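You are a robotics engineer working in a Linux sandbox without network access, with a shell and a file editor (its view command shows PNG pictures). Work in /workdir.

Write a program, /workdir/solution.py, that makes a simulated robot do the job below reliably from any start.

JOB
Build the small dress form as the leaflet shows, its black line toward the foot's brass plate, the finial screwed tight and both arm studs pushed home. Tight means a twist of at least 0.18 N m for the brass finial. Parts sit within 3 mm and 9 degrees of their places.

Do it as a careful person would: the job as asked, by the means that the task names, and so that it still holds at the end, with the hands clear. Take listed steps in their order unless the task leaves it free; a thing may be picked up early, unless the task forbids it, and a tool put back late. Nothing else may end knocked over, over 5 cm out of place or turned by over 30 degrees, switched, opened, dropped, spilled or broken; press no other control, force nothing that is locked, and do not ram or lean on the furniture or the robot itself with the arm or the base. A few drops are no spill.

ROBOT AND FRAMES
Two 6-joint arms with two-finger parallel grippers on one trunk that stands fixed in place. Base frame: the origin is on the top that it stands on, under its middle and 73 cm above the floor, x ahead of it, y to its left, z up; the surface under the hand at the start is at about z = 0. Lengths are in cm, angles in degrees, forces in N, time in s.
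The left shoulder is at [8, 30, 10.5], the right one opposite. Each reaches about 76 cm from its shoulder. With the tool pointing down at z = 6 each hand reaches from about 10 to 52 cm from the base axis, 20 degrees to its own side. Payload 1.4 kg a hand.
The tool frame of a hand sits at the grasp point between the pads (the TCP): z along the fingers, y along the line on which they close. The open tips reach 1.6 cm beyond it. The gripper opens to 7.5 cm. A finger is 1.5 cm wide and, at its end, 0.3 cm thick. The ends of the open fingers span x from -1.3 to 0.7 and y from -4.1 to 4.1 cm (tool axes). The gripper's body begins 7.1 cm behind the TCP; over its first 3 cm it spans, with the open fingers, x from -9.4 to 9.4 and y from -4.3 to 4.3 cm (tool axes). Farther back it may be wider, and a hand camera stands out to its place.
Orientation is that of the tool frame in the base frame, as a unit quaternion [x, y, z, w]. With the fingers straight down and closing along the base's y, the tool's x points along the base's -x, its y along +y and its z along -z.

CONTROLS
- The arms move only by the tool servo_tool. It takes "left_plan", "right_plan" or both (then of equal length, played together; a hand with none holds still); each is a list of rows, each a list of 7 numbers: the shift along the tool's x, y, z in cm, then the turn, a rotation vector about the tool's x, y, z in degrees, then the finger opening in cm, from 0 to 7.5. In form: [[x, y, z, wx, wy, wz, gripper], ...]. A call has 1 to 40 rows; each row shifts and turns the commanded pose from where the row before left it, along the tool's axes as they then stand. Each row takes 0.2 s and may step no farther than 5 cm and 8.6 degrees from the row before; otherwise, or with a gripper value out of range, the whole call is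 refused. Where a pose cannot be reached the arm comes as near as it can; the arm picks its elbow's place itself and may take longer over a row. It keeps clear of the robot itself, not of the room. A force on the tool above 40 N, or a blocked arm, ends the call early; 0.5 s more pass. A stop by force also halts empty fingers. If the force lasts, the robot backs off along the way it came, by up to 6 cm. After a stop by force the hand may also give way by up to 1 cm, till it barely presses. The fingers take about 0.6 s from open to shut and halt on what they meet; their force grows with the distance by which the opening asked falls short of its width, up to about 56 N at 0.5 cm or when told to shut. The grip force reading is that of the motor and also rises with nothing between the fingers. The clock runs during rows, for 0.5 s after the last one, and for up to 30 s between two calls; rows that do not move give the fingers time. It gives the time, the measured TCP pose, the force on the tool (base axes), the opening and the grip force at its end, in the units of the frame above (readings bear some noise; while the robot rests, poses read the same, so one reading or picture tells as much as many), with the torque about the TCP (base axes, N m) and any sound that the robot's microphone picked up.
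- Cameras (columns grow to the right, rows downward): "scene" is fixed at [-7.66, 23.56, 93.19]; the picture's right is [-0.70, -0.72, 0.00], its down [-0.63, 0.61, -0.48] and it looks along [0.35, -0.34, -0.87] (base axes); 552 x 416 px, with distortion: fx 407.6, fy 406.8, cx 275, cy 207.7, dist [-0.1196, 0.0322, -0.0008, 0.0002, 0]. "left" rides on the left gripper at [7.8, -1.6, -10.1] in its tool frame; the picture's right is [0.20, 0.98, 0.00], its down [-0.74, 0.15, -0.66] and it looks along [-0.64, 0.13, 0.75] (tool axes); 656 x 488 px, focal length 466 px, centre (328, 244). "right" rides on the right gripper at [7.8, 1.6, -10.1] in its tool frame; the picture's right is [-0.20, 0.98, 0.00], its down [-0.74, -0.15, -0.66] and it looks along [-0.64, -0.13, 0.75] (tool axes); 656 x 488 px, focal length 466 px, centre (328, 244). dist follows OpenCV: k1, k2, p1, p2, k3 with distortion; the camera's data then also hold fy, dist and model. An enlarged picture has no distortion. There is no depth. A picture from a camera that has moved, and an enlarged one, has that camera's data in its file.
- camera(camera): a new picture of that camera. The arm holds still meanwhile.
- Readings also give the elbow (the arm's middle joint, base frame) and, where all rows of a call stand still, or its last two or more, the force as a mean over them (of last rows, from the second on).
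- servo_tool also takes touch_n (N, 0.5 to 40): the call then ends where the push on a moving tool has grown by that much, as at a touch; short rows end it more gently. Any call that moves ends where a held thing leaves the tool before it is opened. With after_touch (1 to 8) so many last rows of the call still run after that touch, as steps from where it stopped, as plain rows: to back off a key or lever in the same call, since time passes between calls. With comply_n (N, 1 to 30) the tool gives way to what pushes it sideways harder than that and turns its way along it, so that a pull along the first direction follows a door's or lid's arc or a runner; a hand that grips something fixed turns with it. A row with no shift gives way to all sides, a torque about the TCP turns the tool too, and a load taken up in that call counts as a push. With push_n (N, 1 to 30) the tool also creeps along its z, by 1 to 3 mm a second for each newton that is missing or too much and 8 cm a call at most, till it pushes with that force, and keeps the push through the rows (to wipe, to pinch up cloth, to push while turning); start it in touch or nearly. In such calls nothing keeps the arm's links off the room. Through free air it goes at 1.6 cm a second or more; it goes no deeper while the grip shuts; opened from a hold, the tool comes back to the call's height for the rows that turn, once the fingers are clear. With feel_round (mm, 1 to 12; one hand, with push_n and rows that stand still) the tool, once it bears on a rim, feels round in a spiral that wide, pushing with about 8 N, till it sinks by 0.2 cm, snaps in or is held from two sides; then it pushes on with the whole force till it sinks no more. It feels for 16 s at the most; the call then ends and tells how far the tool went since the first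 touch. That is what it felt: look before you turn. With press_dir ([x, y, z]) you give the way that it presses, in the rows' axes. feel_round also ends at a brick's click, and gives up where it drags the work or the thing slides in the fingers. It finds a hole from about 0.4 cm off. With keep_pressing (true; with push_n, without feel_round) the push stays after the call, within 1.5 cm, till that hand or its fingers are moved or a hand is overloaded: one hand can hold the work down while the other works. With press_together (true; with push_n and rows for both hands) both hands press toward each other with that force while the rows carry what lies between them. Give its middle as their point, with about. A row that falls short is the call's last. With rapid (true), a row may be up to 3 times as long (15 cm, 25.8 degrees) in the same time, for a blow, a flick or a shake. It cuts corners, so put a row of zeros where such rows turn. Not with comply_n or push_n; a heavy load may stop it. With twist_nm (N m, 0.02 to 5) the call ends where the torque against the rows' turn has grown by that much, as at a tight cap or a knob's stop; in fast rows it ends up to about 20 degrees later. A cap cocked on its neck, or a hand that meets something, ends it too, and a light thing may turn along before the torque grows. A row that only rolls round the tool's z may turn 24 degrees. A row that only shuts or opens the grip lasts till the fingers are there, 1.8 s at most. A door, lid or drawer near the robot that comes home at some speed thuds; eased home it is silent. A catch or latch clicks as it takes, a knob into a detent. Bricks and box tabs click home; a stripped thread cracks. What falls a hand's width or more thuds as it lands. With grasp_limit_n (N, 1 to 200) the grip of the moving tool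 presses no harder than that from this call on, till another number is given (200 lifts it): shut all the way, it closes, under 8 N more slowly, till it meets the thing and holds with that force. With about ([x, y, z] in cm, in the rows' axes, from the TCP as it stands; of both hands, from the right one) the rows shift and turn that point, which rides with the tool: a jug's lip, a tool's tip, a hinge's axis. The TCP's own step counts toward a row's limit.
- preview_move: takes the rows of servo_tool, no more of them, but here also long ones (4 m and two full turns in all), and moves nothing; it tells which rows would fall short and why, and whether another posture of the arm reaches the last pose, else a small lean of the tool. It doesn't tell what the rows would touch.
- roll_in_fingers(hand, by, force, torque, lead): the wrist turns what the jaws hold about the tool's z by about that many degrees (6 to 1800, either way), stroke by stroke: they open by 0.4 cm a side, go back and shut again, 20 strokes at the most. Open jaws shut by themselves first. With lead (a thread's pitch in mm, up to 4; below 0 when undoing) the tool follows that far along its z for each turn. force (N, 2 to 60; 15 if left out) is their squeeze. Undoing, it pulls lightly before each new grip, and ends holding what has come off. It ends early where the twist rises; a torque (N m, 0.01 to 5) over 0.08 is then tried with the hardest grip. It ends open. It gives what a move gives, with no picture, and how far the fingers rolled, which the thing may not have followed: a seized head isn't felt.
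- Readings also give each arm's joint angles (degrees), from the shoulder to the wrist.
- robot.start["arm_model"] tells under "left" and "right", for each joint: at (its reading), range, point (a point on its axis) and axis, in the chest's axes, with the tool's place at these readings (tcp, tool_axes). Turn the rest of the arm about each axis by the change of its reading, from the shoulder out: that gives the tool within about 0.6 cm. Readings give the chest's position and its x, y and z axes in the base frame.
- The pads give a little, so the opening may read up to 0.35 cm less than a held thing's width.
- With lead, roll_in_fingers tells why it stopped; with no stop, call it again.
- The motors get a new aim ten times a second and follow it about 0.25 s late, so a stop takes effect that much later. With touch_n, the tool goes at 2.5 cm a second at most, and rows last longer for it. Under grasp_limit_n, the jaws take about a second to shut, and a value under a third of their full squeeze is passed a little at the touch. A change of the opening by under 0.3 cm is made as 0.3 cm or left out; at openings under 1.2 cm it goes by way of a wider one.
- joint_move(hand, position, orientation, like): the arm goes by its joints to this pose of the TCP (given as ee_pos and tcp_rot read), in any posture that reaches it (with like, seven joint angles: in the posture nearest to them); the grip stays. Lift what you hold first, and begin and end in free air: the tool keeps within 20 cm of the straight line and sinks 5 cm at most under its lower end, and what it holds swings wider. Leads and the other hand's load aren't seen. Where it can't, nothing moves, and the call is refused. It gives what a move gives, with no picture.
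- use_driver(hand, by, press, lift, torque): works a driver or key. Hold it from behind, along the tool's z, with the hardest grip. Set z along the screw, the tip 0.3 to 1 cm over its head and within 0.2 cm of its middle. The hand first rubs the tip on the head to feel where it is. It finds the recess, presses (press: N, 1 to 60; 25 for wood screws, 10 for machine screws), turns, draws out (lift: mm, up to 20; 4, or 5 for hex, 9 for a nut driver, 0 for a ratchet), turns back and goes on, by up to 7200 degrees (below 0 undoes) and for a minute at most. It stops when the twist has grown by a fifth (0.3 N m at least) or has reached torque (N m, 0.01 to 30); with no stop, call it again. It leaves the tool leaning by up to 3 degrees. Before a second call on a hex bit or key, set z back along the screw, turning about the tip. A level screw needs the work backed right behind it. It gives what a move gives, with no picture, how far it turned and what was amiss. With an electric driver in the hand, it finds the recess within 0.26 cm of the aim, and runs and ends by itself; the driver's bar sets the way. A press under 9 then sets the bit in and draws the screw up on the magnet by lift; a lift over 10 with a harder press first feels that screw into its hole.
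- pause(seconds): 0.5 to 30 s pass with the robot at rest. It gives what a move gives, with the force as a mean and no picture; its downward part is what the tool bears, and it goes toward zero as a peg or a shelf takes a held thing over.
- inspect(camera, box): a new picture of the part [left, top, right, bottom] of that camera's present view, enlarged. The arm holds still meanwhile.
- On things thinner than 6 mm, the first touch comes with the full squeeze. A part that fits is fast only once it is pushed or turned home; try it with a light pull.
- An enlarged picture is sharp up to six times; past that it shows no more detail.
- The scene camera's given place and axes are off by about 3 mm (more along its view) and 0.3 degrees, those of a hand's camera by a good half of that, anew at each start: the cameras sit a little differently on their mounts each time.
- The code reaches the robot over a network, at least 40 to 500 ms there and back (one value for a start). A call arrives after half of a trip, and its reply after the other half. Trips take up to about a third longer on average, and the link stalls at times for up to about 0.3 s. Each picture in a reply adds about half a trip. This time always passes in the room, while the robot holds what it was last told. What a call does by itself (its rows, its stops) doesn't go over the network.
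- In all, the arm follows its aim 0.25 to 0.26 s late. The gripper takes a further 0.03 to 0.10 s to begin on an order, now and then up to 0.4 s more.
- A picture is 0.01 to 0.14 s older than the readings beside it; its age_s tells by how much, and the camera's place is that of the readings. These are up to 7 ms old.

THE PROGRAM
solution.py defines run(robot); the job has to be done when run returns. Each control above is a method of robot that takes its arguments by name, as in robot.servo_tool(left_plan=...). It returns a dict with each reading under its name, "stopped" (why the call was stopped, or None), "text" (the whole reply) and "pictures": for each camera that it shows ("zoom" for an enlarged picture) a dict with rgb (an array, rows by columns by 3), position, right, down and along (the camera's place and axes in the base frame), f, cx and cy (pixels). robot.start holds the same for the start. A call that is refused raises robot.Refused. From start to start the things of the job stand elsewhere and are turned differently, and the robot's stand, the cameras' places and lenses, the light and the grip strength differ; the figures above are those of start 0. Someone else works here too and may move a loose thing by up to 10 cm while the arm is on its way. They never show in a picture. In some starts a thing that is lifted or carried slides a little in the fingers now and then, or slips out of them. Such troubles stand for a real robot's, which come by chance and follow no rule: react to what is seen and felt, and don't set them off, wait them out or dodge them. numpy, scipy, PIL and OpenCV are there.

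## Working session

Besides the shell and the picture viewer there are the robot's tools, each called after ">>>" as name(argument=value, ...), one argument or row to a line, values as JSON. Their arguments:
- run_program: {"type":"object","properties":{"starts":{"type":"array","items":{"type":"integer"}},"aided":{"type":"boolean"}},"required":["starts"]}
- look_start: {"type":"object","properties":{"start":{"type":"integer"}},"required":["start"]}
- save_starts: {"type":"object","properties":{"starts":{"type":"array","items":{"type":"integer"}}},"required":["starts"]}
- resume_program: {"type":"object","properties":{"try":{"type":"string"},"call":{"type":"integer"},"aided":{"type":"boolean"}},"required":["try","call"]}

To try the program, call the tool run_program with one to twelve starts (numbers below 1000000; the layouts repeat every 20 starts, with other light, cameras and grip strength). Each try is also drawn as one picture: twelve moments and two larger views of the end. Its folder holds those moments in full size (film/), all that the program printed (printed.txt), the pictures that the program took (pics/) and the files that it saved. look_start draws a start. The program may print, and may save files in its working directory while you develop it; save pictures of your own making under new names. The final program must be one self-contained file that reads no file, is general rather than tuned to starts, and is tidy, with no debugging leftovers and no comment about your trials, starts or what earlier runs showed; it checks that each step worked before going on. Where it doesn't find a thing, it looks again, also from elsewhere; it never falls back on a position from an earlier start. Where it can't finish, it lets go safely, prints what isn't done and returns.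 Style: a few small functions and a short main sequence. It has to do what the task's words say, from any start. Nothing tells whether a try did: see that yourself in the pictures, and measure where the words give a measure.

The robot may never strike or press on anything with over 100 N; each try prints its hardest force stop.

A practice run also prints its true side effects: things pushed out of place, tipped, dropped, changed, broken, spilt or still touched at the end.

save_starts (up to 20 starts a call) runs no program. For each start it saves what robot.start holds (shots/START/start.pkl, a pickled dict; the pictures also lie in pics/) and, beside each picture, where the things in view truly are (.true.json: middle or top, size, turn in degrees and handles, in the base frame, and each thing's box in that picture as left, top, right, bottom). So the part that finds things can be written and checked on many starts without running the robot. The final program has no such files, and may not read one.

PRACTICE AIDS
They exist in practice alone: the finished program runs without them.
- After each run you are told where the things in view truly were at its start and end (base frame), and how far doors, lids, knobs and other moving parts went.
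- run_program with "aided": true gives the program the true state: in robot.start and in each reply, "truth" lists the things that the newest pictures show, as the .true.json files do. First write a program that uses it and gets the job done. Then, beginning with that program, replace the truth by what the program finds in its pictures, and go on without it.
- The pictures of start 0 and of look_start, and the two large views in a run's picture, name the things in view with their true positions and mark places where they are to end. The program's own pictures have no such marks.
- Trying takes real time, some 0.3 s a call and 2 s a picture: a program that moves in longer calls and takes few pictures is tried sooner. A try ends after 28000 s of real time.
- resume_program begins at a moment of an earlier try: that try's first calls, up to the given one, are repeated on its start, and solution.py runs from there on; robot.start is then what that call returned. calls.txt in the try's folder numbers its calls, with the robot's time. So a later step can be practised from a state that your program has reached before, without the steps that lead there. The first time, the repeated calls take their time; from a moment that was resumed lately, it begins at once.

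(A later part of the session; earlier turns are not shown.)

View /workdir/v/a.png

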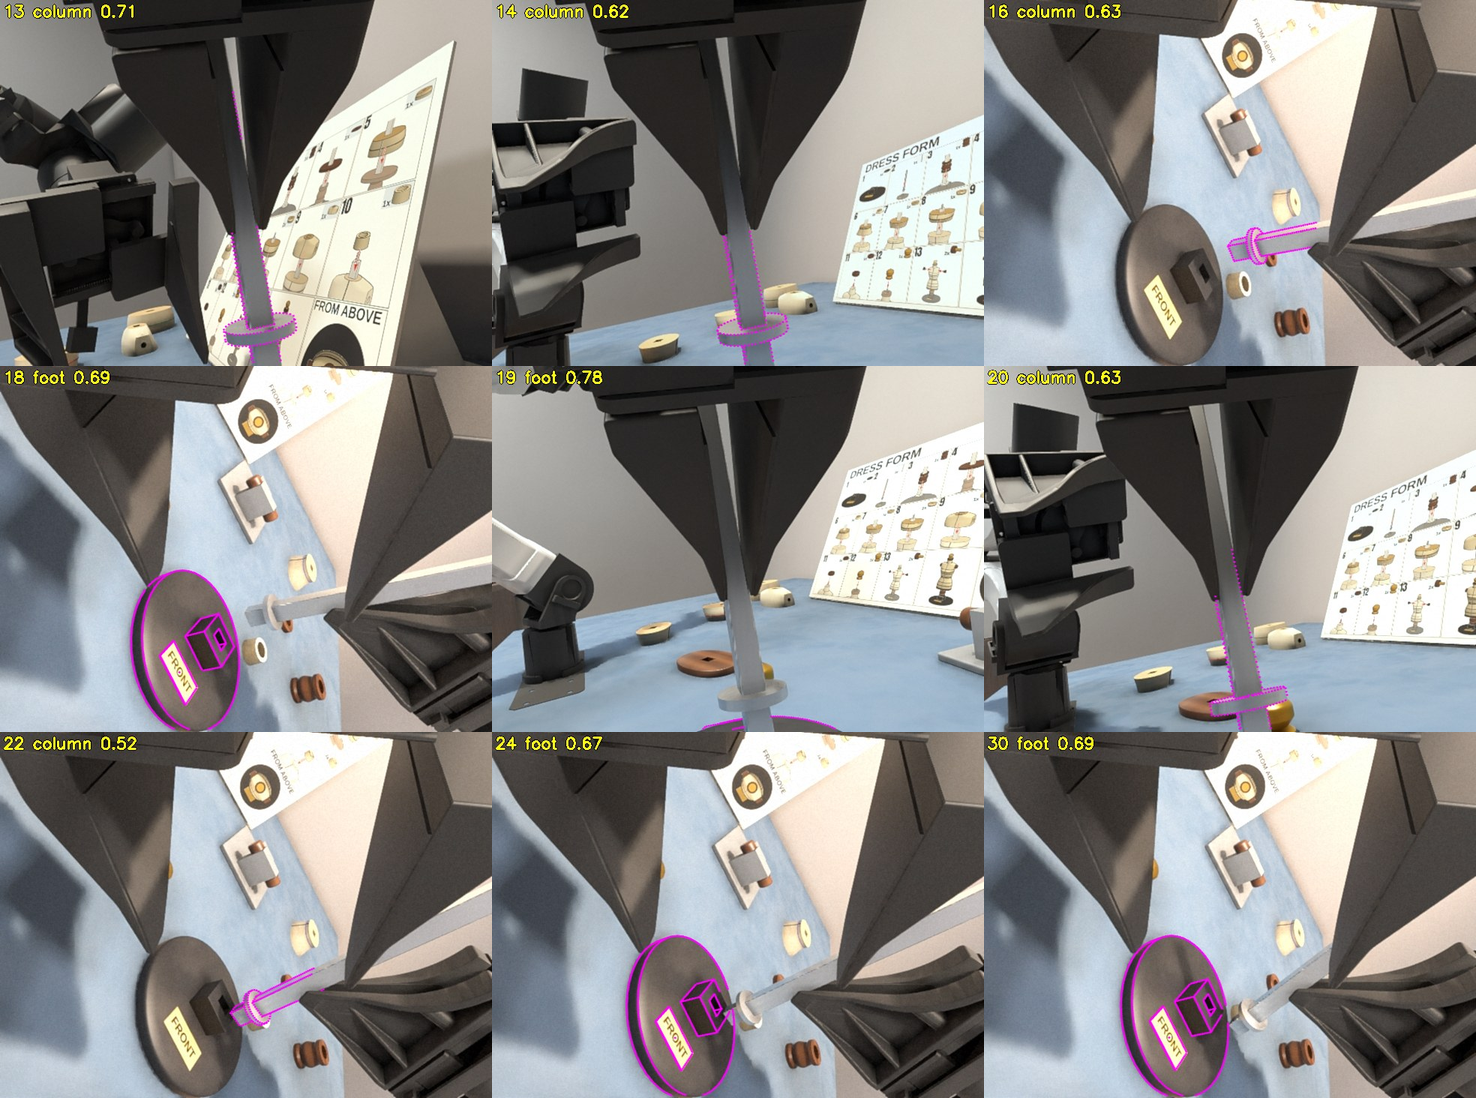

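```bash
cd /workdir; cat src/world.py src/find.py src/survey.py
```

```text
# ---------------------------------------------------------------- the work cell

MAST = np.array([(-0.3 * max(z - 8, 0), 0, z, 5.5 if z < 9 else 3) for z in range(2, 66, 3)])
TABLE_CELLS = np.array([(x, y, 1.0) for x in range(2, 69, 6) for y in range(-66, 67, 6)
                        if 7 < np.hypot(x - 6, abs(y) - 30) < 64 and np.hypot(x, y) > 6])


class Cell:
    """The robot's arms, its scene camera and where the things are believed to be."""

    def __init__(self, robot):
        self.robot, self.places = robot, {}
        self.top, self.holder_place, self.fallen, self.twists = None, None, set(), []
        self.left, self.right = self.arms = [Arm(robot, hand, self.places) for hand in ("left", "right")]
        self.left.other, self.right.other = self.right, self.left
        self.scene = View(robot.camera(camera="scene")["pictures"]["scene"], self.blocked)

    def blocked(self, eye, points, skip):
        hidden = near_sight_lines(eye, points, MAST[:, :3], MAST[:, 3]).any(0)
        return hidden | self.left.hides(eye, points) | self.right.hides(eye, points) | behind_things(
            self.places, eye, points, skip)

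    def overview(self, points, zoom=5):
        """One large scene picture, put together from enlarged tiles round the points at one exposure."""
        wide = View(self.robot.camera(camera="scene")["pictures"]["scene"], self.blocked)
        size, view = np.array(wide.rgb.shape[1::-1]), copy(wide)
        view.f, view.centre, view.bend = zoom * view.f, 0.56 * zoom * size, (0, 0)
        view.rgb = np.zeros((*(2 * view.centre[::-1]).astype(int), 3), np.uint8)
        around = (points[:, None] + [(x, y, z) for x in (-6, 6) for y in (-6, 6) for z in (-1, 3)]).reshape(-1, 3)
        for tile in np.unique(wide.project(around[wide.frames(around)]) // (size / zoom), axis=0):
            corners = np.clip([tile * size / zoom - 9, (tile + 1) * size / zoom + 9], 0, size).astype(int)
            part = View(self.robot.inspect(camera="scene", box=corners.ravel().tolist())["pictures"]["zoom"])
            pixels = RANDOM.uniform(0.1, 0.9, (2000, 2)) * size
            before = sample(wide.rgb, wide.project(part.on_level(pixels, 0)))
            gain = np.median((before + 1.0) / (sample(part.rgb, pixels) + 1.0), 0)
            ratio = view.f / part.f
            cv2.warpAffine((part.rgb * gain).clip(0, 255).astype(np.uint8),
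                           np.c_[ratio * np.eye(2), view.centre - ratio * part.centre],
                           view.rgb.shape[1::-1], view.rgb, borderMode=cv2.BORDER_TRANSPARENT)
        return view


def rise(arm):
    """Straight up from the start pose with narrow fingers, as tall things may stand close by."""
    arm.opening, start, azimuth = 1.0, arm.aim, arm.posture[0]
    pivot, tilts, legs = apply(start, [0.6, 0, -8])[0], np.arange(0, 60, 0.5), []
    for height in range(2, 21, 2):
        swings = rot(2, azimuth) @ rot(1, -tilts) @ rot(2, -azimuth)
        tools = pose(pivot + [0, 0, height], swings) @ pose(-pivot) @ start
        legs.append((tools[np.argmax(arm.joints(tools)[1] > 2)], 0, 1))
    arm.go(*legs)


def stand_aside(arm, eye, points):
    """Take a high posture that hides few of the points from the eye."""
    outward = 1 if arm.hand == "left" else -1
    postures = np.array([(outward * yaw, *bends, 0, 0) for yaw in range(0, 136, 15)
                         for bends in ((-72, 150, 5), (-45, 105, 15), (-20, 110, 60), (20, 70, 70), (45, 75, 0))], float)
    postures = postures[arm.room(postures) > 3]
    hidden = [arm.hides(eye, points, q).sum() + np.abs(q - arm.posture).max() / 100 for q in postures]
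    if hidden:
        arm.travel(arm.tool_at(postures[np.argmin(hidden)]))


def rest(arm):
    """Fold an arm back, out of the other one's way."""
    outward = 1 if arm.hand == "left" else -1
    postures = np.array([(outward * yaw, -50, 120, 10, 0, 0) for yaw in (25, 45, 5, 70, -10, 100, 125)], float)
    posture = postures[np.argmax(arm.room(postures, alone=True) > 4)]
    if np.abs(posture - arm.posture).max() > 5:
        arm.travel(arm.tool_at(posture))


# ---------------------------------------------------------------- finding things

# Lightness, warmth and greenness against the table's.
TINTS = {"foot": (-0.6, 0.3, 0), "holder": (-0.1, 0.25, 0), "stem": (-0.8, 0.63, -0.06), "neck": (-0.05, 0.25, 0),
         "hem plate": (-0.4, 0.75, -0.03), "neck plate": (-0.6, 0.68, 0), "finial": (-0.45, 1.0, 0.32),
         **dict.fromkeys(LINED, (0.05, 0.55, 0.05)), **dict.fromkeys(STUDS, (-0.7, 0.68, 0))}
TINT_SPREAD = np.array([0.3, 0.17, 0.065])
DIM_EDGED = ("foot", "holder", "stem", "finial")
ON_TABLE = (3, 3, 0.2, 0.6, 0.6, 12)
# How far a thing's axis can be from upright when it has come to rest; the first is the way that it is wanted.
PITCHES = {**dict.fromkeys(BLOCKS, (0,)), **dict.fromkeys(LINED, (0, 180)), **dict.fromkeys(STUDS, (66, 90, 180)),
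           "stem": (0, 90, 180), "neck": (0, 93, 180), "neck plate": (0, 90), "finial": (0, 88, 143, 180)}


def tint(rgb):
    return np.log(rgb + 5.0) @ np.array([[1 / 3, 1, -0.5], [1 / 3, 0, 1], [1 / 3, -1, -0.5]])


def table_tint(view):
    tints = tint(view.rgb[::8, ::8].reshape(-1, 3))
    tints = tints[tints[:, 0] > 4]
    return np.median(tints[tints[:, 1] <= np.percentile(tints[:, 1], 4) + 0.13], 0)


def upright(position, heading):
    return pose(np.asarray(position) * [1, 1, 0], rot(2, heading))


def pitch_of(place):
    return np.degrees(np.arccos(place[..., 2, 2].clip(-1, 1)))


def middle_of(name, place):
    return apply(place, [0, 0, np.mean(BLOCKS[name][0][5:])])[0]


def resting(name, position, heading, pitch):
    """The pose of a thing that touches the table, with its middle over a position."""
    tipped = pose(rotation=rot(1, pitch)) @ pose(-middle_of(name, np.eye(4)))
    lowest = apply(tipped, MESHES[name].edges[:, 0])[:, 2].min()
    return upright(position, heading) @ pose([0, 0, -lowest]) @ tipped


def settled(name, place):
    """The rest that a thing comes to from a pose."""
    pitch = min(PITCHES[name], key=lambda pitch: abs(pitch - pitch_of(place)))
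    heading = heading_of(place[:, 2:]) if pitch % 180 else heading_of(place) + pitch
    return resting(name, middle_of(name, place), heading, pitch)


def toppled(name, place):
    return pitch_of(settled(name, place)) > PITCHES[name][0] + 45


def pitch_for(name, place):
    """The pitch at which to set down a thing that is taken in this pose."""
    return pitch_of(settled(name, place)) if toppled(name, place) else PITCHES[name][0]


def perch(places, name, point):
    """The shift up onto the plate of the foot or the holder, for a small thing that is over one of them."""
    plates = [plate for plate in ("foot", "holder") if plate in places and name in (*ROUND, *STUDS)]
    under = [BLOCKS[plate][0][6] for plate in plates if free_space({plate: places[plate]}, np.r_[point[:2], 0.3]) < 0]
    return up(max(under, default=0))


def find_leaflet(view):
    """The leaflet is the bright face with print all over it."""
    grey = view.rgb.mean(2).astype("f4")
    paper = cv2.morphologyEx(grey, cv2.MORPH_CLOSE, np.ones((5, 5)))
    ink = np.argwhere((grey < 0.8 * paper) & (np.log(paper + 5) > table_tint(view)[0] + 0.25))[:, ::-1]
    ink = view.on_level(ink[::len(ink) // 1500 + 1], 13)
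    ink = ink[view.shows(ink)]
    middle = ink[cdist(ink, ink).clip(0, 25).sum(1).argmin()]
    facing = np.degrees(np.arctan2(middle[1], middle[0])) - 90
    guesses = upright(middle, facing + np.arange(-75, 76, 3))
    for reach in (14, 3):
        guesses = [place for _, place in search(view, MESHES["leaflet"], guesses, reach, ON_TABLE, detail=2)]
    return fit([view], MESHES["leaflet"], guesses[:8], 1.5, ON_TABLE)


def blobs(view, known, warm=0.15, height=1.0, apart=1.0):
    """Middles and radii of the patches over the table that are warmer in colour than it, apart from the known things."""
    grid = np.moveaxis(np.mgrid[-6:76:0.4, -80:80:0.4, 1:2], 0, -1)[:, :, 0] * [1, 1, height]
    colours = sample(view.rgb, view.project(grid))
    warmth = tint(cv2.GaussianBlur(colours.astype("f4"), (0, 0), 0.8))[..., 1] - table_tint(view)[1]
    seen = view.shows(grid[::2, ::2].reshape(-1, 3)).reshape(grid[::2, ::2].shape[:2])
    seen = (cv2.resize(seen.astype("u1"), grid.shape[1::-1]) > 0) & colours.any(-1)
    table = cv2.morphologyEx((seen & (warmth < 0.13)).astype("u1"), cv2.MORPH_OPEN, np.ones((5, 5)))
    if not table.any():
        return []
    top = cv2.fillConvexPoly(0 * table, cv2.convexHull(cv2.findNonZero(table)), 1)
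    other = cv2.morphologyEx(top & seen & (warmth > warm), cv2.MORPH_CLOSE, np.ones((5, 5)))
    depth = 0.4 * cv2.GaussianBlur(cv2.distanceTransform(other, cv2.DIST_L2, 5), (0, 0), 1)
    peaks = (depth > 0.6) & (depth == cv2.dilate(depth, np.ones((7, 7)))) & (free_space(known, grid) > apart)
    found = []
    for radius, *middle in sorted(np.c_[depth[peaks], grid[peaks]].tolist(), reverse=True):
        if all(np.linalg.norm(middle - before) > size + radius for before, size in found):
            found.append((np.array(middle), radius))
    return found


def tint_miss(view, name, place):
    """How far the colour inside a thing's outline is from what it should be, in spreads."""
    points = visible_outline(view, MESHES[name], place, (name,))[0]
    colour = np.median(sample(view.rgb, view.project(0.8 * points + 0.2 * points.mean(0))), 0)
    return np.linalg.norm((tint(colour) - table_tint(view) - TINTS[name]) / TINT_SPREAD)


def line_vote(view, name, place):
    """1 if the black line shows where this pose has it, -1 if that side is bare, 0 if it cannot be seen."""
    front = SHAPES[name][0][:-2, 36]
    heights = np.linspace(0.25, front[-1, 2] - 0.25, 20)
    line = np.c_[0 * heights, np.interp(heights, front[:, 2], front[:, 1]), heights]
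    sight = apply(inv(place), view.eye) - line
    normals = np.cross([1, 0, 0], np.gradient(line, axis=0))
    facing = (normals * sight).sum(1) / np.linalg.norm(normals, axis=1) / np.linalg.norm(sight, axis=1)
    line = line[(facing * view.scale(place[:3, 3]) > 4.5) & (facing > 0.2) & view.shows(apply(place, line), (name,))
                & ~MESHES[name].hides(sight[0] + line[0], line)]
    if len(line) < 7:
        return 0
    across = np.linspace(-0.8, 0.8, 33)
    band = apply(place, line[:, None] + np.c_[across, 0.05 * across**2, 0 * across])
    profile = sample(view.rgb, view.project(band)).mean((0, 2))
    dip = (1 - profile[7:-7] / (np.minimum(profile[:-14], profile[14:]) + 1)).max()
    dev_options([(dip, Fit(0, len(line), 0))])  #dev
    return int(dip > 0.18) - int(dip < 0.06)


def identify(view, known, name, mesh, middle, pitch):
    """The best fit of a thing that rests near a point, turned any way."""
    even = name in (*ROUND, *STUDS) and pitch % 180 == 0
    guesses = perch(known, name, middle) @ resting(name, middle, [0] if even else np.arange(0, 360, 12), pitch)
    starts = search(view, mesh, guesses, 1.5 + 0.6 * BLOCKS[name][0][3], ON_TABLE, (name,), detail=8)
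    places = [place for _, place in starts] or list(guesses)
    trials = [[place] for place in places] if pitch % 180 else [
        [nudge(place, middle_of(name, place), np.array([0, 0, 0, 0, 0, by]))
         for place in places[:3] for by in ([0] if even else [-4, 0, 4])]]
    found = max((fit([view], mesh, trial, 0.7, ON_TABLE, (name,)) for trial in trials), key=lambda found: found.score)
    if found.score < 0.3 or found.seen < 0.5:
        return found._replace(score=0.0)
    miss = max(tint_miss(view, name, found.pose) - 2, 0)
    return found._replace(score=found.score + 0.1 * ((name in DIM_EDGED) - miss + found.seen - 1))


def sightings(view, known, meshes, kinds):
    """For each patch on the table, the name and fit that explain it best; kinds are the names and pitches to try."""
    found = []
    may_have_rolled = any(pitch for _, pitch in kinds)
    for middle, radius in blobs(view, known) + (blobs(view, known, 0.45, 1.7, 0.2) if may_have_rolled else []):
        options = [(name, identify(view, known, name, meshes[name], middle, pitch)) for name, pitch in kinds
                   if 0.35 * BLOCKS[name][0][3] < radius < BLOCKS[name][0][3] + 2]
        if options:
            found.append(max(options, key=lambda option: option[1].score))
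            dev_log("  blob", middle[:2], radius, [(n, int(pitch_of(f.pose)), round(float(f.score), 2)) for n, f in sorted(options, key=lambda o: -o[1].score)[:3]], quiet=True)  #dev
    return found


# ---------------------------------------------------------------- looking round

STANDING = ("foot", "holder", *LOOSE)
NEIGHBOURHOOD = np.array([(x, y, 1.7) for x in range(-15, 16, 3) for y in range(-15, 16, 3) if np.hypot(x, y) < 15])


class Missing(Trouble):
    """A search of the whole table has not turned a thing up."""


def clear_in(view, points):
    """Whether a view shows the table all round each point."""
    around = points[:, None] + [(x, y, 0) for x in (-3, 0, 3) for y in (-3, 0, 3)]
    return view.shows(around.reshape(-1, 3)).reshape(-1, 9).all(1)


class Search:
    """Looks for things, each given with what rides on it; meanwhile the arms keep off the places not yet seen."""

    def __init__(self, cell, groups, likely=TABLE_CELLS, tipped=()):
        self.cell, self.groups, self.seen = cell, groups, []
        self.unseen = self.likely = likely
        self.kinds = [*((name, 0) for name in STANDING), *tipped]
        self.meshes = {**MESHES, **{name: joined(group) for name, group in groups.items()}}

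    @property
    def missing(self):
        return [name for name in self.groups if name not in self.cell.places]

    def forget(self, names):
        for member in [member for name in names for member in self.groups[name]]:
            self.cell.places.pop(member, None)

    def enter(self, view, names, seen, steep=0.0):
        """Add a view's sightings to those so far, and give each thing the best one that no other has claimed."""
        places = self.cell.places
        self.forget(names)
        for name, found in sightings(view, places, self.meshes, self.kinds):
            if found.score > 0.48 and unit(view.eye - found.pose[:3, 3])[2] > steep:
                seen.append((name, found))
                dev_log("seen", name, found.score, found.pose[:3, 3], quiet=True)  #dev
        for name, found in sorted(seen, key=lambda item: -item[1].score):
            place = perch(places, name, middle_of(name, found.pose)) @ settled(name, found.pose)
            if name in names and name not in places and free_space(places, middle_of(name, place)) > 0.35:
                put(places, self.groups[name], place)

    def cross_off(self, done):
        self.unseen = self.unseen[~done & (free_space(self.cell.places, self.unseen) > 0.25)]
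        roomy = (free_space(self.cell.places, self.unseen) > 4) & (free_space({}, self.unseen) > 12)
        tops = np.where(roomy & any("column" in self.groups[name] for name in self.missing), 26, 3)
        for arm in self.cell.arms:
            arm.hazards = np.c_[self.unseen[:, :2], tops] if self.missing else []

    def from_above(self):
        shown = self.cell.scene.shows(self.unseen)
        if shown.any():
            self.enter(self.cell.overview(self.unseen[shown]), self.groups, self.seen)
        self.cross_off(clear_in(self.cell.scene, self.unseen))

    def from_above_again(self, rounds=3):
        for _ in range(rounds):
            if self.missing:
                for arm in self.cell.arms:
                    stand_aside(arm, self.cell.scene.eye, self.unseen[~self.cell.scene.shows(self.unseen)])
                self.from_above()

    def from_hands(self, looks=24):
        for look in range(looks):
            if not self.missing:
                return
            arm = self.cell.arms[look // 2 % 2]
            rest(arm.other)
            tools = viewpoints(arm)
            among = cdist(self.unseen, [place[:3, 3] for place in arm.places.values()]).min(1, initial=99)
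            worth = np.exp(-among / 15) / (1 + 4 * self.cell.scene.shows(self.unseen))
            tools = tools[np.argsort(in_frame(arm, tools, self.unseen, steep=0.55) @ worth)[-20:]]
            hidden = [behind_things(arm.places, eye, self.unseen, ()) for eye in (tools @ arm.mount)[:, :3, 3]]
            covered = in_frame(arm, tools, self.unseen, steep=0.55) > hidden
            if not covered.any():
                self.unseen = self.unseen if look % 4 else self.likely
                continue
            best = (covered @ worth).argmax()
            arm.travel(tools[best])
            arm.jaws(7.5)
            self.enter(arm.look(), self.missing, [], steep=0.42)
            dev_log("hand search", arm.hand, len(self.unseen), covered[best].sum(), self.missing, quiet=True)  #dev
            self.cross_off(covered[best])


def survey(cell):
    """Find everything and calibrate both arms."""
    if "leaflet" not in cell.places:
        leaflet = find_leaflet(cell.scene)
        if leaflet.score < 0.5:
            raise Trouble("cannot find the leaflet")
        cell.places["leaflet"] = leaflet.pose
    hunt = Search(cell, {name: {name: np.eye(4), **(RACKED if name == "holder" else {})} for name in STANDING})
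    hunt.from_above()
    for arm in cell.arms:
        if arm.mount is None and arm.width > 7:
            arm.anchor()
            rise(arm)
    hunt.from_above_again()
    dev_log("missing", hunt.missing, quiet=True)  #dev
    if len(hunt.missing) == len(STANDING):
        raise Trouble("cannot find any of the parts")
    for arm in cell.arms:
        if arm.doubt:
            rest(arm.other)
            calibrate(arm)
    hunt.from_hands()
    if hunt.missing:
        raise Missing("cannot find: " + ", ".join(hunt.missing))
    corners = [place[:2, 3] for place in cell.places.values()] + [base[:2] for base in BASE.values()]
    cell.top, cell.holder_place = cv2.convexHull(np.array(corners, "f4")), cell.places["holder"]


def company(places, name):
    """The things that sit together with this one on the holder or the foot, each as it sits on the first."""
    group = [name]
    for carrier, members in (("holder", RACKED), ("foot", (*SEATS, *STUDS))):
        if carrier in places:
            offsets = {other: (places[other] - places[carrier])[:3, 3] for other in members if other in places}
            riders = [other for other, (x, y, z) in offsets.items()
                      if np.hypot(x, y) < 5.8 and z > (0.6 if other == "column" else 3.2)]
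            group = [carrier, *riders] if name in (carrier, *riders) else group
    return {member: inv(places[group[0]]) @ places[member] for member in group}


def put(places, group, place):
    places.update({member: place @ at for member, at in group.items()})


def find_again(cell, name):
    """Look for a thing that has left its place, nearby first."""
    group = company(cell.places, name)
    name, before = next(iter(group)), {member: cell.places[member] for member in group}
    tipped = [(name, pitch) for pitch in PITCHES[name] if 0 < pitch < 180 + (name in (*cell.fallen, *STUDS))]
    try:
        for near, looks in ((before[name][:3, 3] * [1, 1, 0] + NEIGHBOURHOOD, 6), (TABLE_CELLS, 20)):
            for arm in cell.arms:
                stand_aside(arm, cell.scene.eye, near)
            hunt = Search(cell, {name: group}, near, tipped)
            hunt.forget([name])
            hunt.from_above()
            hunt.from_hands(looks)
            if not hunt.missing:
                if pitch_of(cell.places[name]) > 45:
                    cell.fallen.add(name)
                if name == "holder" and name not in cell.fallen:
                    cell.holder_place = cell.places[name]
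                dev_log("found again", name, cell.places[name][:3, 3], pitch_of(cell.places[name]))  #dev
                return
        raise Missing(f"cannot find the {name}")
    finally:
        cell.places.update({**before, **cell.places})
        for arm in cell.arms:
            arm.hazards = []
```

```bash
cd /workdir && cat src/plan.py; sed -n 1,159p src/shapes.py
```

```text
# ---------------------------------------------------------------- choosing grips and spots

GRIP_HEIGHTS = {"foot": 3.4, "stem": 2.6, "finial": 2.4, "hip": 2.2, "bust": 2.1, "rib": 2.2, "hem plate": 1.72,
                "neck plate": 1.72}
PIN = 1.6
# A stud as it lies: the origin under its head, x along its pin and z up.
LYING = pose([0, 0, PIN], np.array([[0, 0, -1], [0, -1, 0], [-1, 0, 0]]))


def grasp_of(name, heading, tilt, lean=0, behind=0.0, height=None):
    """A tool pose in a thing's frame, with the pads across its middle or some way behind that."""
    height = height or GRIP_HEIGHTS.get(name, 1.9) + (BLOCKS[name][0][3] + 1) * abs(np.sin(np.radians(lean)))
    back = rot(2, heading)[:, 0] * (behind + np.sin(np.radians(tilt)))
    return tool_pose([0, BLOCKS[name][0][1], height] - back, heading, tilt, lean)


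def stud_grasp(heading, tilt):
    """A grasp of a lying stud's head with the fingers kept behind its underside."""
    tool = tool_pose([0, 0, 0], heading, tilt)
    outline = apply(tool, np.vstack([np.linspace((0.63, 0, 1.5), (0.74, 0, -1.35)),
                                     np.linspace((-0.45, 0, 1.5), (-2.72, 0, -1.35))]))
    height = -apply(tool, [0.1, 0, 1.5])[0, 2] - 0.1 - 0.6 * np.cos(np.radians(tilt))
    ahead = outline[outline[:, 2] + height < 1.3, 0].max()
    return LYING @ pose([-ahead - 0.3, 0, height]) @ tool


def stud_grips(arm, heading, tilt, cost):
    """A grasp of a stud, rolled more or less about its axis."""
    return [Grip(arm, pose(rotation=rot(2, roll)) @ stud_grasp(heading, tilt), 4.5, cost + abs(roll) / 100)
            for roll in range(-45, 46, 15)]


def headings_of(name):
    return range(0, 360, 30 if name in ROUND else 180 if name in SLICES else 90)


def symmetries(name):
    step = 360 if name in (*LINED, *STUDS) else 15 if name in ROUND else 180
    return pose(rotation=rot(2, np.arange(0, 360, step)))


def opening_for(name):
    return 6.0 if name == "foot" else min(2 * BLOCKS[name][0][3] + 2.5, 7.5)


def table_grips(cell, name):
    if toppled(name, cell.places[name]):
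        frame = inv(resting(name, (0, 0, 0), 0, pitch_for(name, cell.places[name])))
        return [Grip(arm, frame @ grasp_of(name, heading, tilt, height=height), opening_for(name) + 0.5, 1 + heading % 180 / 90)
                for arm in cell.arms for heading in (0, 90, 180, 270)
                for tilt, height in ((0, 1.9), (20, 1.8), (35, 1.7), (46, 1.65), (-25, 1.8))]
    if name in STUDS:
        slants = (0, 56), (0, 45), (0, 30), (180, -15), (180, 0)
        by_its_ends = [backed(LYING @ tool_pose([0.2, 0, 0], heading, tilt), 0.9) for heading in (90, -90) for tilt in (0, 20, 40)]
        return [grip for arm in cell.arms for slant in slants for grip in stud_grips(arm, *slant, 1)] + [
            Grip(arm, grasp, 4.5, 2.5) for arm in cell.arms for grasp in by_its_ends]
    if name == "holder":
        return [Grip(arm, pose([0, y, 0]) @ grasp_of(name, heading, tilt, height=height), opening, 1 + abs(tilt) / 100)
                for y, height, opening, headings in ((3, 2.9, 5.5, (0, 90, 180, 270)), (-3.8, 4.2, 4.2, (90, 270)))
                for arm in cell.arms for heading in headings for tilt in (0, 20, 40, -25)]
    slants = [(tilt, 0) for tilt in (0, 20, 40, 47, -25)]
    if name in (*LINED, "finial"):
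        slants += [(tilt, lean) for tilt in (0, 35) for lean in (-8, 8)]
    return [Grip(arm, grasp_of(name, heading, tilt, lean), opening_for(name), 1 + abs(tilt) / 100 + abs(lean) / 6)
            for arm in cell.arms for heading in headings_of(name) for tilt, lean in slants]


def strain(arm, tools, opening, skip, least=0.3):
    """How awkward each row of tool poses is; infinite where one is out of reach or meets something."""
    q, reach = arm.joints(tools)
    reach, room = reach.min(1), np.zeros(len(tools))
    good = reach > 4
    if good.any():
        room[good] = arm.room(q[good].reshape(-1, 6), opening, skip, low=True, alone=True).reshape(good.sum(), -1).min(1)
    return np.where(room > least, (1 - reach / 15).clip(0) + (1 - reach / 90) / 10 + (1 - room / 1.5).clip(0), np.inf)


def moving_with(name):
    return (name, *STUDS) if name == "holder" else (name,)


def grip_cost(grip, name, places, skip=()):
    tools = places @ grip.grasp
    stages = np.stack([tools, backed(tools, 3), backed(tools), up(6) @ tools], 1)
    tips = apply(tools, [(0, -grip.opening / 2, 1.5), (0, grip.opening / 2, 1.5)])[..., 2].min(-1)
    return np.where(tips > 0, grip.cost, np.inf) + strain(grip.arm, stages, grip.opening, skip or moving_with(name))


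def putting_cost(grip, name, places):
    return grip_cost(grip._replace(grasp=unrolled(name, grip.grasp)), name, places)


def taking_costs(cell, name, places):
    return np.min([grip_cost(grip, name, places) for grip in table_grips(cell, name)], 0)


def taking_cost(cell, name):
    return taking_costs(cell, name, cell.places[name][None])[0]


def on_top(cell, points, margin=3):
    """Whether points lie well inside the part of the table that the things themselves stood on."""
    return np.array([cv2.pointPolygonTest(cell.top, tuple(point[:2]), True) > margin for point in points])


def free_spots(cell, name, pitch, count=250):
    spots = np.c_[RANDOM.uniform((12, -50), (50, 50), (4000, 2)), np.zeros(4000)]
    spots = spots[on_top(cell, spots, 9 if name in (*STUDS, "holder") else 3)]
    girth = np.hypot(*MESHES[name].edges[:, 0, :2].T).max()
    spots = spots[free_space(cell.places, spots, moving_with(name)) > max(girth, 2.5) + 1.5][:count]
    return resting(name, spots, RANDOM.uniform(0, 360, len(spots)), pitch)


def next_move(cell, name, spots, ends):
    """The grip and spot that begin the easiest way over the table to a spot with a low end cost.

    The first spot is where the thing stands; None means that it had best stay there."""
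    grips = table_grips(cell, name)
    costs = np.array([np.r_[grip_cost(grip, name, spots[:1]), putting_cost(grip, name, spots[1:])] for grip in grips]) / 2
    remaining = ends
    for _ in range(4):
        onward = (costs + remaining)[:, 1:]
        remaining = np.minimum(ends, (costs + onward.min(1, keepdims=True)).min(0))
    if np.isinf(remaining[0]):
        raise OutOfReach(f"no way to take the {name}")
    best = (costs[:, 0] + onward.min(1)).argmin()
    dev_log("move", name, grips[best].arm.hand, grips[best].cost, remaining[0], ends[0], spots[1 + onward[best].argmin()][:2, 3], quiet=True)  #dev
    return (grips[best], spots[1 + onward[best].argmin()]) if remaining[0] < ends[0] else None


def best_drag(cell, name):
    """The easiest way to slide a thing to where it can be taken: its cost, the arm, its pose and the shift."""
    place, (_, _, length, _, _, _, _), top = cell.places[name], BLOCKS[name][0], BLOCKS[name][-1][6]
    shifts = np.array([far * rot(2, way)[:, 0] for far in (5, 9, 13, 18) for way in range(0, 360, 15)])
    path = place[:3, 3] + shifts[:, None] * np.linspace(0, 1, 10)[:, None]
    clear = free_space(cell.places, path, (name,))
    shifts = shifts[(clear.min(1) > min(clear[0, 0] - 0.2, length + 0.5)) & on_top(cell, path[:, -1])]
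    best = np.inf, None, None, None
    if len(shifts):
        ends = taking_costs(cell, name, pose(shifts) @ place) + np.linalg.norm(shifts, axis=1) / 40
        heading, tilt = np.mgrid[0:360:15, -30:51:10].reshape(2, -1)
        tools = backed(tool_pose(place[:3, 3] + [0, 0, top - 0.2], heading, tilt), 1.6)
        for shift, end in zip(shifts[ends.argsort()[:6]], np.sort(ends)):
            for arm in cell.arms:
                stages = np.stack([backed(tools), tools, pose(shift / 2) @ tools, pose(shift) @ backed(tools, 0.1)], 1)
                costs = end + strain(arm, stages, 0, (name,)) + np.abs(tilt) / 60
                best = min(best, (costs.min(), arm, tools[costs.argmin()], shift), key=lambda option: option[0])
    return best


def drag(cell, name):
    """Slide a thing out of an awkward corner with shut fingertips in its hole; returns whether that was done."""
    upright_with_hole = name in LOOSE[:-1] and pitch_of(cell.places[name]) < 45
    awkward = taking_cost(cell, name) if upright_with_hole else 0
    cost, arm, tool, shift = best_drag(cell, name) if awkward > 2.6 else (np.inf,) * 4
    if not cost < awkward + 0.5:
        return False
    dev_log("drag", name, arm.hand, awkward, cost, shift, quiet=True)  #dev
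    before = cell.places[name]
    rest(arm.other)
    arm.jaws(0)
    arm.travel(backed(tool))
    locate(arm, name)
    tool = pose((cell.places[name] - before)[:3, 3]) @ tool
    arm.settle(backed(tool, 3), up(0.7) @ tool, 0.18)
    arm.go((tool, 0, 3), (tool, (0, 0, -3), 3), (pose(shift) @ tool, (0, 0, -3), 24))
    cell.places[name] = pose((arm.tool - tool)[:3, 3] * [1, 1, 0]) @ cell.places[name]
    arm.go((up(1) @ arm.aim, 0, 5), (up(1) @ backed(arm.aim, 5), 0, 5))
    locate(arm, name)
    return True


def bring(cell, name, end_cost, targets=()):
    """Hand a thing over the table until its place has a low end cost."""
    for _ in range(7):
        place = cell.places[name]
        spots = np.array([place, *targets, *free_spots(cell, name, pitch_for(name, place))])
        ends = end_cost(spots)
        if ends[0] < ends.min() + 1:
            return
        if not drag(cell, name):
            move = next_move(cell, name, spots, ends)
            if move is None:
                return
            take(move[0], name)
            set_down(*move)
    raise Trouble(f"the {name} does not get to a good place")


def present(cell, name, grips):
    """Move the holder if a part in it cannot be taken where it stands."""
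    def costs(spots, skip):
        places = [spots @ RACKED[name] @ by for by in symmetries(name)]
        return np.min([grip_cost(grip, name, at, skip) for grip in grips for at in places], 0)

    def end_cost(spots):
        if costs(spots[:1], (name,))[0] < np.inf:
            return np.zeros(len(spots))
        return np.r_[np.inf, costs(spots[1:], ("holder", *RACKED)) + gap(spots[0], spots[1:])[0] / 20]

    bring(cell, "holder", end_cost)


def look_over(cell, name):
    """See from close by, across its axis, which way up a fallen thing has come to rest."""
    place = cell.places[name]
    steep = 5 * (1 - abs(place[2, 2]))
    arm = vantage(cell.arms, name, middle_of(name, place),
                  lambda sights: 4 * np.abs(sights @ place[:3, 2]) + steep * (1 + sights[:, 2]))
    if arm:
        view = arm.look()
        fits = [identify(view, cell.places, name, MESHES[name], middle_of(name, place), pitch) for pitch in PITCHES[name]]
        found = max(fits, key=lambda found: found.score - 0.025 * toppled(name, found.pose))
        dev_fit(view, name, found)  #dev
        dev_log("look over", NF[0], name, np.array([f.score for f in fits]), truly(cell, name) if RAW else "", quiet=True)  #dev
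        if found.score < 0.44:
            raise Lost(name)
        cell.places[name] = perch(cell.places, name, middle_of(name, found.pose)) @ settled(name, found.pose)
    return pitch_of(cell.places[name])


def stand_up(cell, name):
    """Turn a fallen thing over, most of a quarter turn at a time; it tips the rest of the way by itself."""
    for _ in range(5):
        pitch = look_over(cell, name)
        if not toppled(name, cell.places[name]):
            return cell.fallen.discard(name)
        if name in LINED:
            break
        leaning = [spot for by in (68, 78) for spot in free_spots(cell, name, pitch - by, 300)]
        bring(cell, name, lambda spots: np.where(pitch_of(spots) < pitch - 60, pitch_of(spots) / 30, np.inf), leaning)
    raise Trouble(f"the {name} has fallen over and cannot be stood up")


# ---------------------------------------------------------------- shapes

SLICES = ("hem plate", "hip", "waist", "rib", "bust", "shoulder")
LINED = SLICES[1:]
ROUND = ("stem", "neck", "neck plate", "finial")
LOOSE = (*SLICES, *ROUND)
STUDS = ("stud 1", "stud 2")
SQUARE, OVAL = 200, 2.33
SLOT, BORE = (0.75, 0.55, SQUARE), (0.9, 0.9, 2)
# The body of the form: height, half length, depth to the front (the black line, at -y) and to the back.
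BODY = [(0, 4.26, 2.6, 3.0), (1.5, 4.36, 2.7, 3.1), (2.7, 4.23, 2.66, 2.94), (3.6, 4.0, 2.6, 2.7),
        (5.2, 3.33, 2.29, 2.15), (6.0, 3.0, 2.0, 1.95), (6.8, 3.12, 2.18, 2.05), (7.8, 3.33, 2.37, 2.15),
        (8.8, 3.6, 2.68, 2.33), (9.6, 3.75, 2.95, 2.42), (10.1, 3.86, 3.28, 2.45), (10.6, 3.97, 3.1, 2.42),
        (11.4, 4.2, 2.7, 2.4), (13.0, 4.64, 2.03, 2.22), (13.9, 4.43, 1.66, 1.85), (14.4, 3.34, 1.5, 1.6),
        (14.8, 1.68, 1.4, 1.4)]


def ring(z, a, b, power, back=None):
    angle = np.linspace(0, 2 * np.pi, 48, endpoint=False)
    x, y = np.cos(angle), np.sin(angle)
    radius = (np.abs(x)**power + np.abs(y)**power)**(-1 / power)
    return np.c_[a * radius * x, np.where(y > 0, back or b, b) * radius * y, np.full(48, z)]


def solid(rings, hole=None):
    """Rings of points from bottom to top, closed at the ends or by a hole down their middle."""
    ends = [ring(r[0, 2], *hole) if hole else ring(0, 0.001, 0.001, 2) + r.mean(0) for r in (rings[-1], rings[0])]
    return np.array([*rings, *ends])


def box(x, y, a, b, low, high, *hole):
    return solid([ring(z, a, b, SQUARE) for z in (low, high)], *hole)[:, 6::12] + [x, y, 0]


def turned(profile, *hole):
    return solid([ring(z, radius, radius, 2) for z, radius in profile], *hole)


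def section(low, high, ends=9.0):
    """The slice of the body between two heights, cut flat at its ends."""
    return solid([ring(z - low, a, front, OVAL, back).clip([-ends, -9, -9], [ends, 9, 9])
                  for z, a, front, back in BODY if low <= z <= high], SLOT)


class Mesh:
    """Triangles, and the edges that can show in a picture with the normals of the faces beside them."""

    def __init__(self, solids):
        self.count = min(200 + 200 * len(solids), 1500)
        triangles, edges = [], []
        for a in solids:
            b, d = np.roll(a, -1, 1), np.roll(a, -1, 0)
            c = np.roll(b, -1, 0)
            normal = np.cross(c - a, d - b)
            normal /= np.linalg.norm(normal, axis=-1, keepdims=True) + 1e-12
            triangles += [np.stack(corners, 2).reshape(-1, 3, 3) for corners in ((a, b, c), (a, c, d))]
            edges += [np.stack([a, end, normal, np.roll(normal, 1, k)], 2).reshape(-1, 4, 3)
                      for k, end in enumerate((b, d))]
        self.triangles, self.edges = np.concatenate(triangles), np.concatenate(edges)
        self.sharp = (self.edges[:, 2] * self.edges[:, 3]).sum(1) < 0.8

    def hides(self, eye, points):
        corners = self.triangles - eye
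        sides = np.cross(np.roll(corners, -1, 1), corners)
        volume = (sides[:, 0] * corners[:, 2]).sum(1)
        weights = (sides[volume > 1e-6] / volume[volume > 1e-6, None, None]).astype("f4")
        rays = (points - eye).astype("f4")
        a, b, c = (weights[:, k] @ rays.T for k in range(3))
        return ((a > 0) & (b > 0) & (c > 0) & (a + b + c > 1 + 0.2 / np.linalg.norm(rays, axis=1))).any(0)

    def outline(self, eye, count):
        """Points on the edges that are seen from the eye, and the edges' directions."""
        start, end = self.edges[:, 0], self.edges[:, 1]
        facing = (self.edges[:, 2:] @ (eye - start)[..., None])[..., 0] > 0
        shown = np.where(self.sharp, facing.any(1), facing[:, 0] != facing[:, 1])
        start, along = start[shown], (end - start)[shown]
        length = np.linalg.norm(np.cross(along, start - eye), axis=1) / ((start + along / 2 - eye)**2).sum(1)
        total = np.r_[0, np.cumsum(length)]
        at = np.interp((np.arange(count) + 0.5) / count * total[-1], total, np.arange(len(total)))
        points, along = start[at.astype(int)] + (at % 1)[:, None] * along[at.astype(int)], along[at.astype(int)]
        seen = ~self.hides(eye, points)
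        return points[seen], along[seen]


def sideways(heading, out, y, z, droop=0):
    return pose([0, y, 0], rot(2, heading)) @ pose([out, 0, z], rot(1, 90 + droop))


# Where things sit: the stud holes in the shoulder, the parts in the holder and the parts on the foot.
STUD_HOLES = [sideways(heading, 4, 0, 1.28) for heading in (0, 180)]
RACKED = {"column": pose([0, 3, 0.85]), "stud 1": sideways(0, 0.45, -3.8, 4.05, 3),
          "stud 2": sideways(180, 0.45, -3.8, 4.05, 3)}
SEATS = {"column": 1.4, "stem": 3.8, "hem plate": 7.6, "hip": 8.4, "waist": 12.0, "rib": 15.2, "bust": 17.2,
         "shoulder": 19.8, "neck": 23.2, "neck plate": 24.9, "finial": 25.7}
HOLE = turned([(0, 0.4), (0.01, 0.4)])
SHAPES = {
    "foot": [turned([(0, 6.75), (1.1, 6.75), (1.4, 5.9)]), box(0, 0, 1.7, 1.5, 1.4, 3.35, SLOT),
             box(0, -4.0, 2.2, 1.0, 1.4, 1.44)],
    "holder": [box(0, 0, 5.02, 6, 0, 0.74), box(0, 3, 1.7, 1.5, 0.8, 2.8, SLOT), box(0, -3.8, 2, 1, 0.8, 5)],
    "column": [box(0, 0, 0.7, 0.5, 0, 2), turned([(2, 1.4), (2.4, 1.4)]), box(0, 0, 0.7, 0.5, 2.4, 24),
               turned([(24, 0.3), (25.1, 0.3), (25.3, 0.17)])],
    "stem": [turned([(0, 1.65), (0.58, 1.65), (0.83, 1.4), (1.5, 1.67), (1.9, 1.67), (3, 1.34), (3.27, 1.65),
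                     (3.8, 1.65)], BORE)],
    "hem plate": [solid([ring(z, 4.34, 2.86, OVAL) for z in (0, 0.8)], SLOT)],
    "hip": [section(0, 3.6)],
    "waist": [section(3.6, 6.8)],
    "rib": [section(6.8, 8.8)],
    "bust": [section(8.8, 11.4, 4)],
    "shoulder": [section(11.4, 14.8, 4), *(apply(hole, HOLE) for hole in STUD_HOLES)],
    "hole": [HOLE],
    "neck": [turned([(0, 1.45), (1.7, 1.36)], BORE)],
    "neck plate": [turned([(0, 1.73), (0.8, 1.73)], BORE)],
    "finial": [turned([(0, 1.23), (0.28, 1.23), (0.66, 0.82), (0.69, 0.8), (0.71, 0.8), (0.74, 0.82), (1.27, 1.3),
                       (1.33, 1.32), (2.05, 1.32), (2.11, 1.3), (2.3, 1.13), (2.7, 0.34)])],
    "stud": [turned([(1.6, 1.04), (2.4, 1.03), (2.62, 0.98), (2.75, 0.85), (2.8, 0.65)]),
             turned([(0, 0.26), (0.15, 0.35), (1.6, 0.35)])],
}
SHAPES["leaflet"] = [box(0, 15.25, 21, 15.25, -0.3, 0) @ rot(0, 60).T + [0, -9.6, 0.15]]
SHAPES["stud 1"] = SHAPES["stud 2"] = SHAPES["stud"]
MESHES = {name: Mesh(solids) for name, solids in SHAPES.items()}


def finger_solids(opening):
    levels = ((-7.1, 0.67, -7.3, 2.65), (-4.78, 0.73, -5.17, 2.11), (-1.35, 0.74, -2.72, 0.67),
              (0.27, 0.67, -1.59, 0.43), (1.49, 0.63, -0.45, 0.25))
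    rings = [np.repeat([(front, thick, z), (back, min(thick, 0.3), z), (back, 0, z), (front, 0, z)], 12, 0)
             for z, front, back, thick in levels]
    finger = solid(rings)[:, 6::12] + [0, opening / 2, 0]
    return [finger, finger[:, ::-1] * [1, -1, 1]]


def joined(places):
    """One mesh for several things; slices that are stacked make one solid, as their seams do not show."""
    solids = [apply(place, part) for name, place in places.items() for part in SHAPES[name][name in LINED:]]
    body = [apply(places[name], SHAPES[name][0]) for name in LINED if name in places]
    if body:
        solids.append(np.vstack([*(rings[:-3] for rings in body[:-1]), body[-1][:-1], body[0][-1:]]))
    return Mesh(solids)


def near_sight_lines(eye, points, middles, radii):
    """For each ball and point, whether the ball meets the line from the eye to the point."""
    length = np.linalg.norm(points - eye, axis=1)
    along = (middles - eye) @ (points - eye).T / length
    spare = np.square(radii) - ((middles - eye)**2).sum(1)
    return (along - along.clip(0, length))**2 - along**2 < spare[:, None]


def behind_things(places, eye, points, skip):
    hidden = np.zeros(len(points), bool)
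    for name, place in places.items():
        corners = MESHES[name].edges[:, 0]
        middle = apply(place, (corners.min(0) + corners.max(0)) / 2)
        near = near_sight_lines(eye, points, middle, np.linalg.norm(np.ptp(corners, axis=0)) / 2)[0]
        if name not in skip and near.any():
            hidden[near] |= MESHES[name].hides(apply(inv(place), eye)[0], apply(inv(place), points[near]))
    return hidden
```

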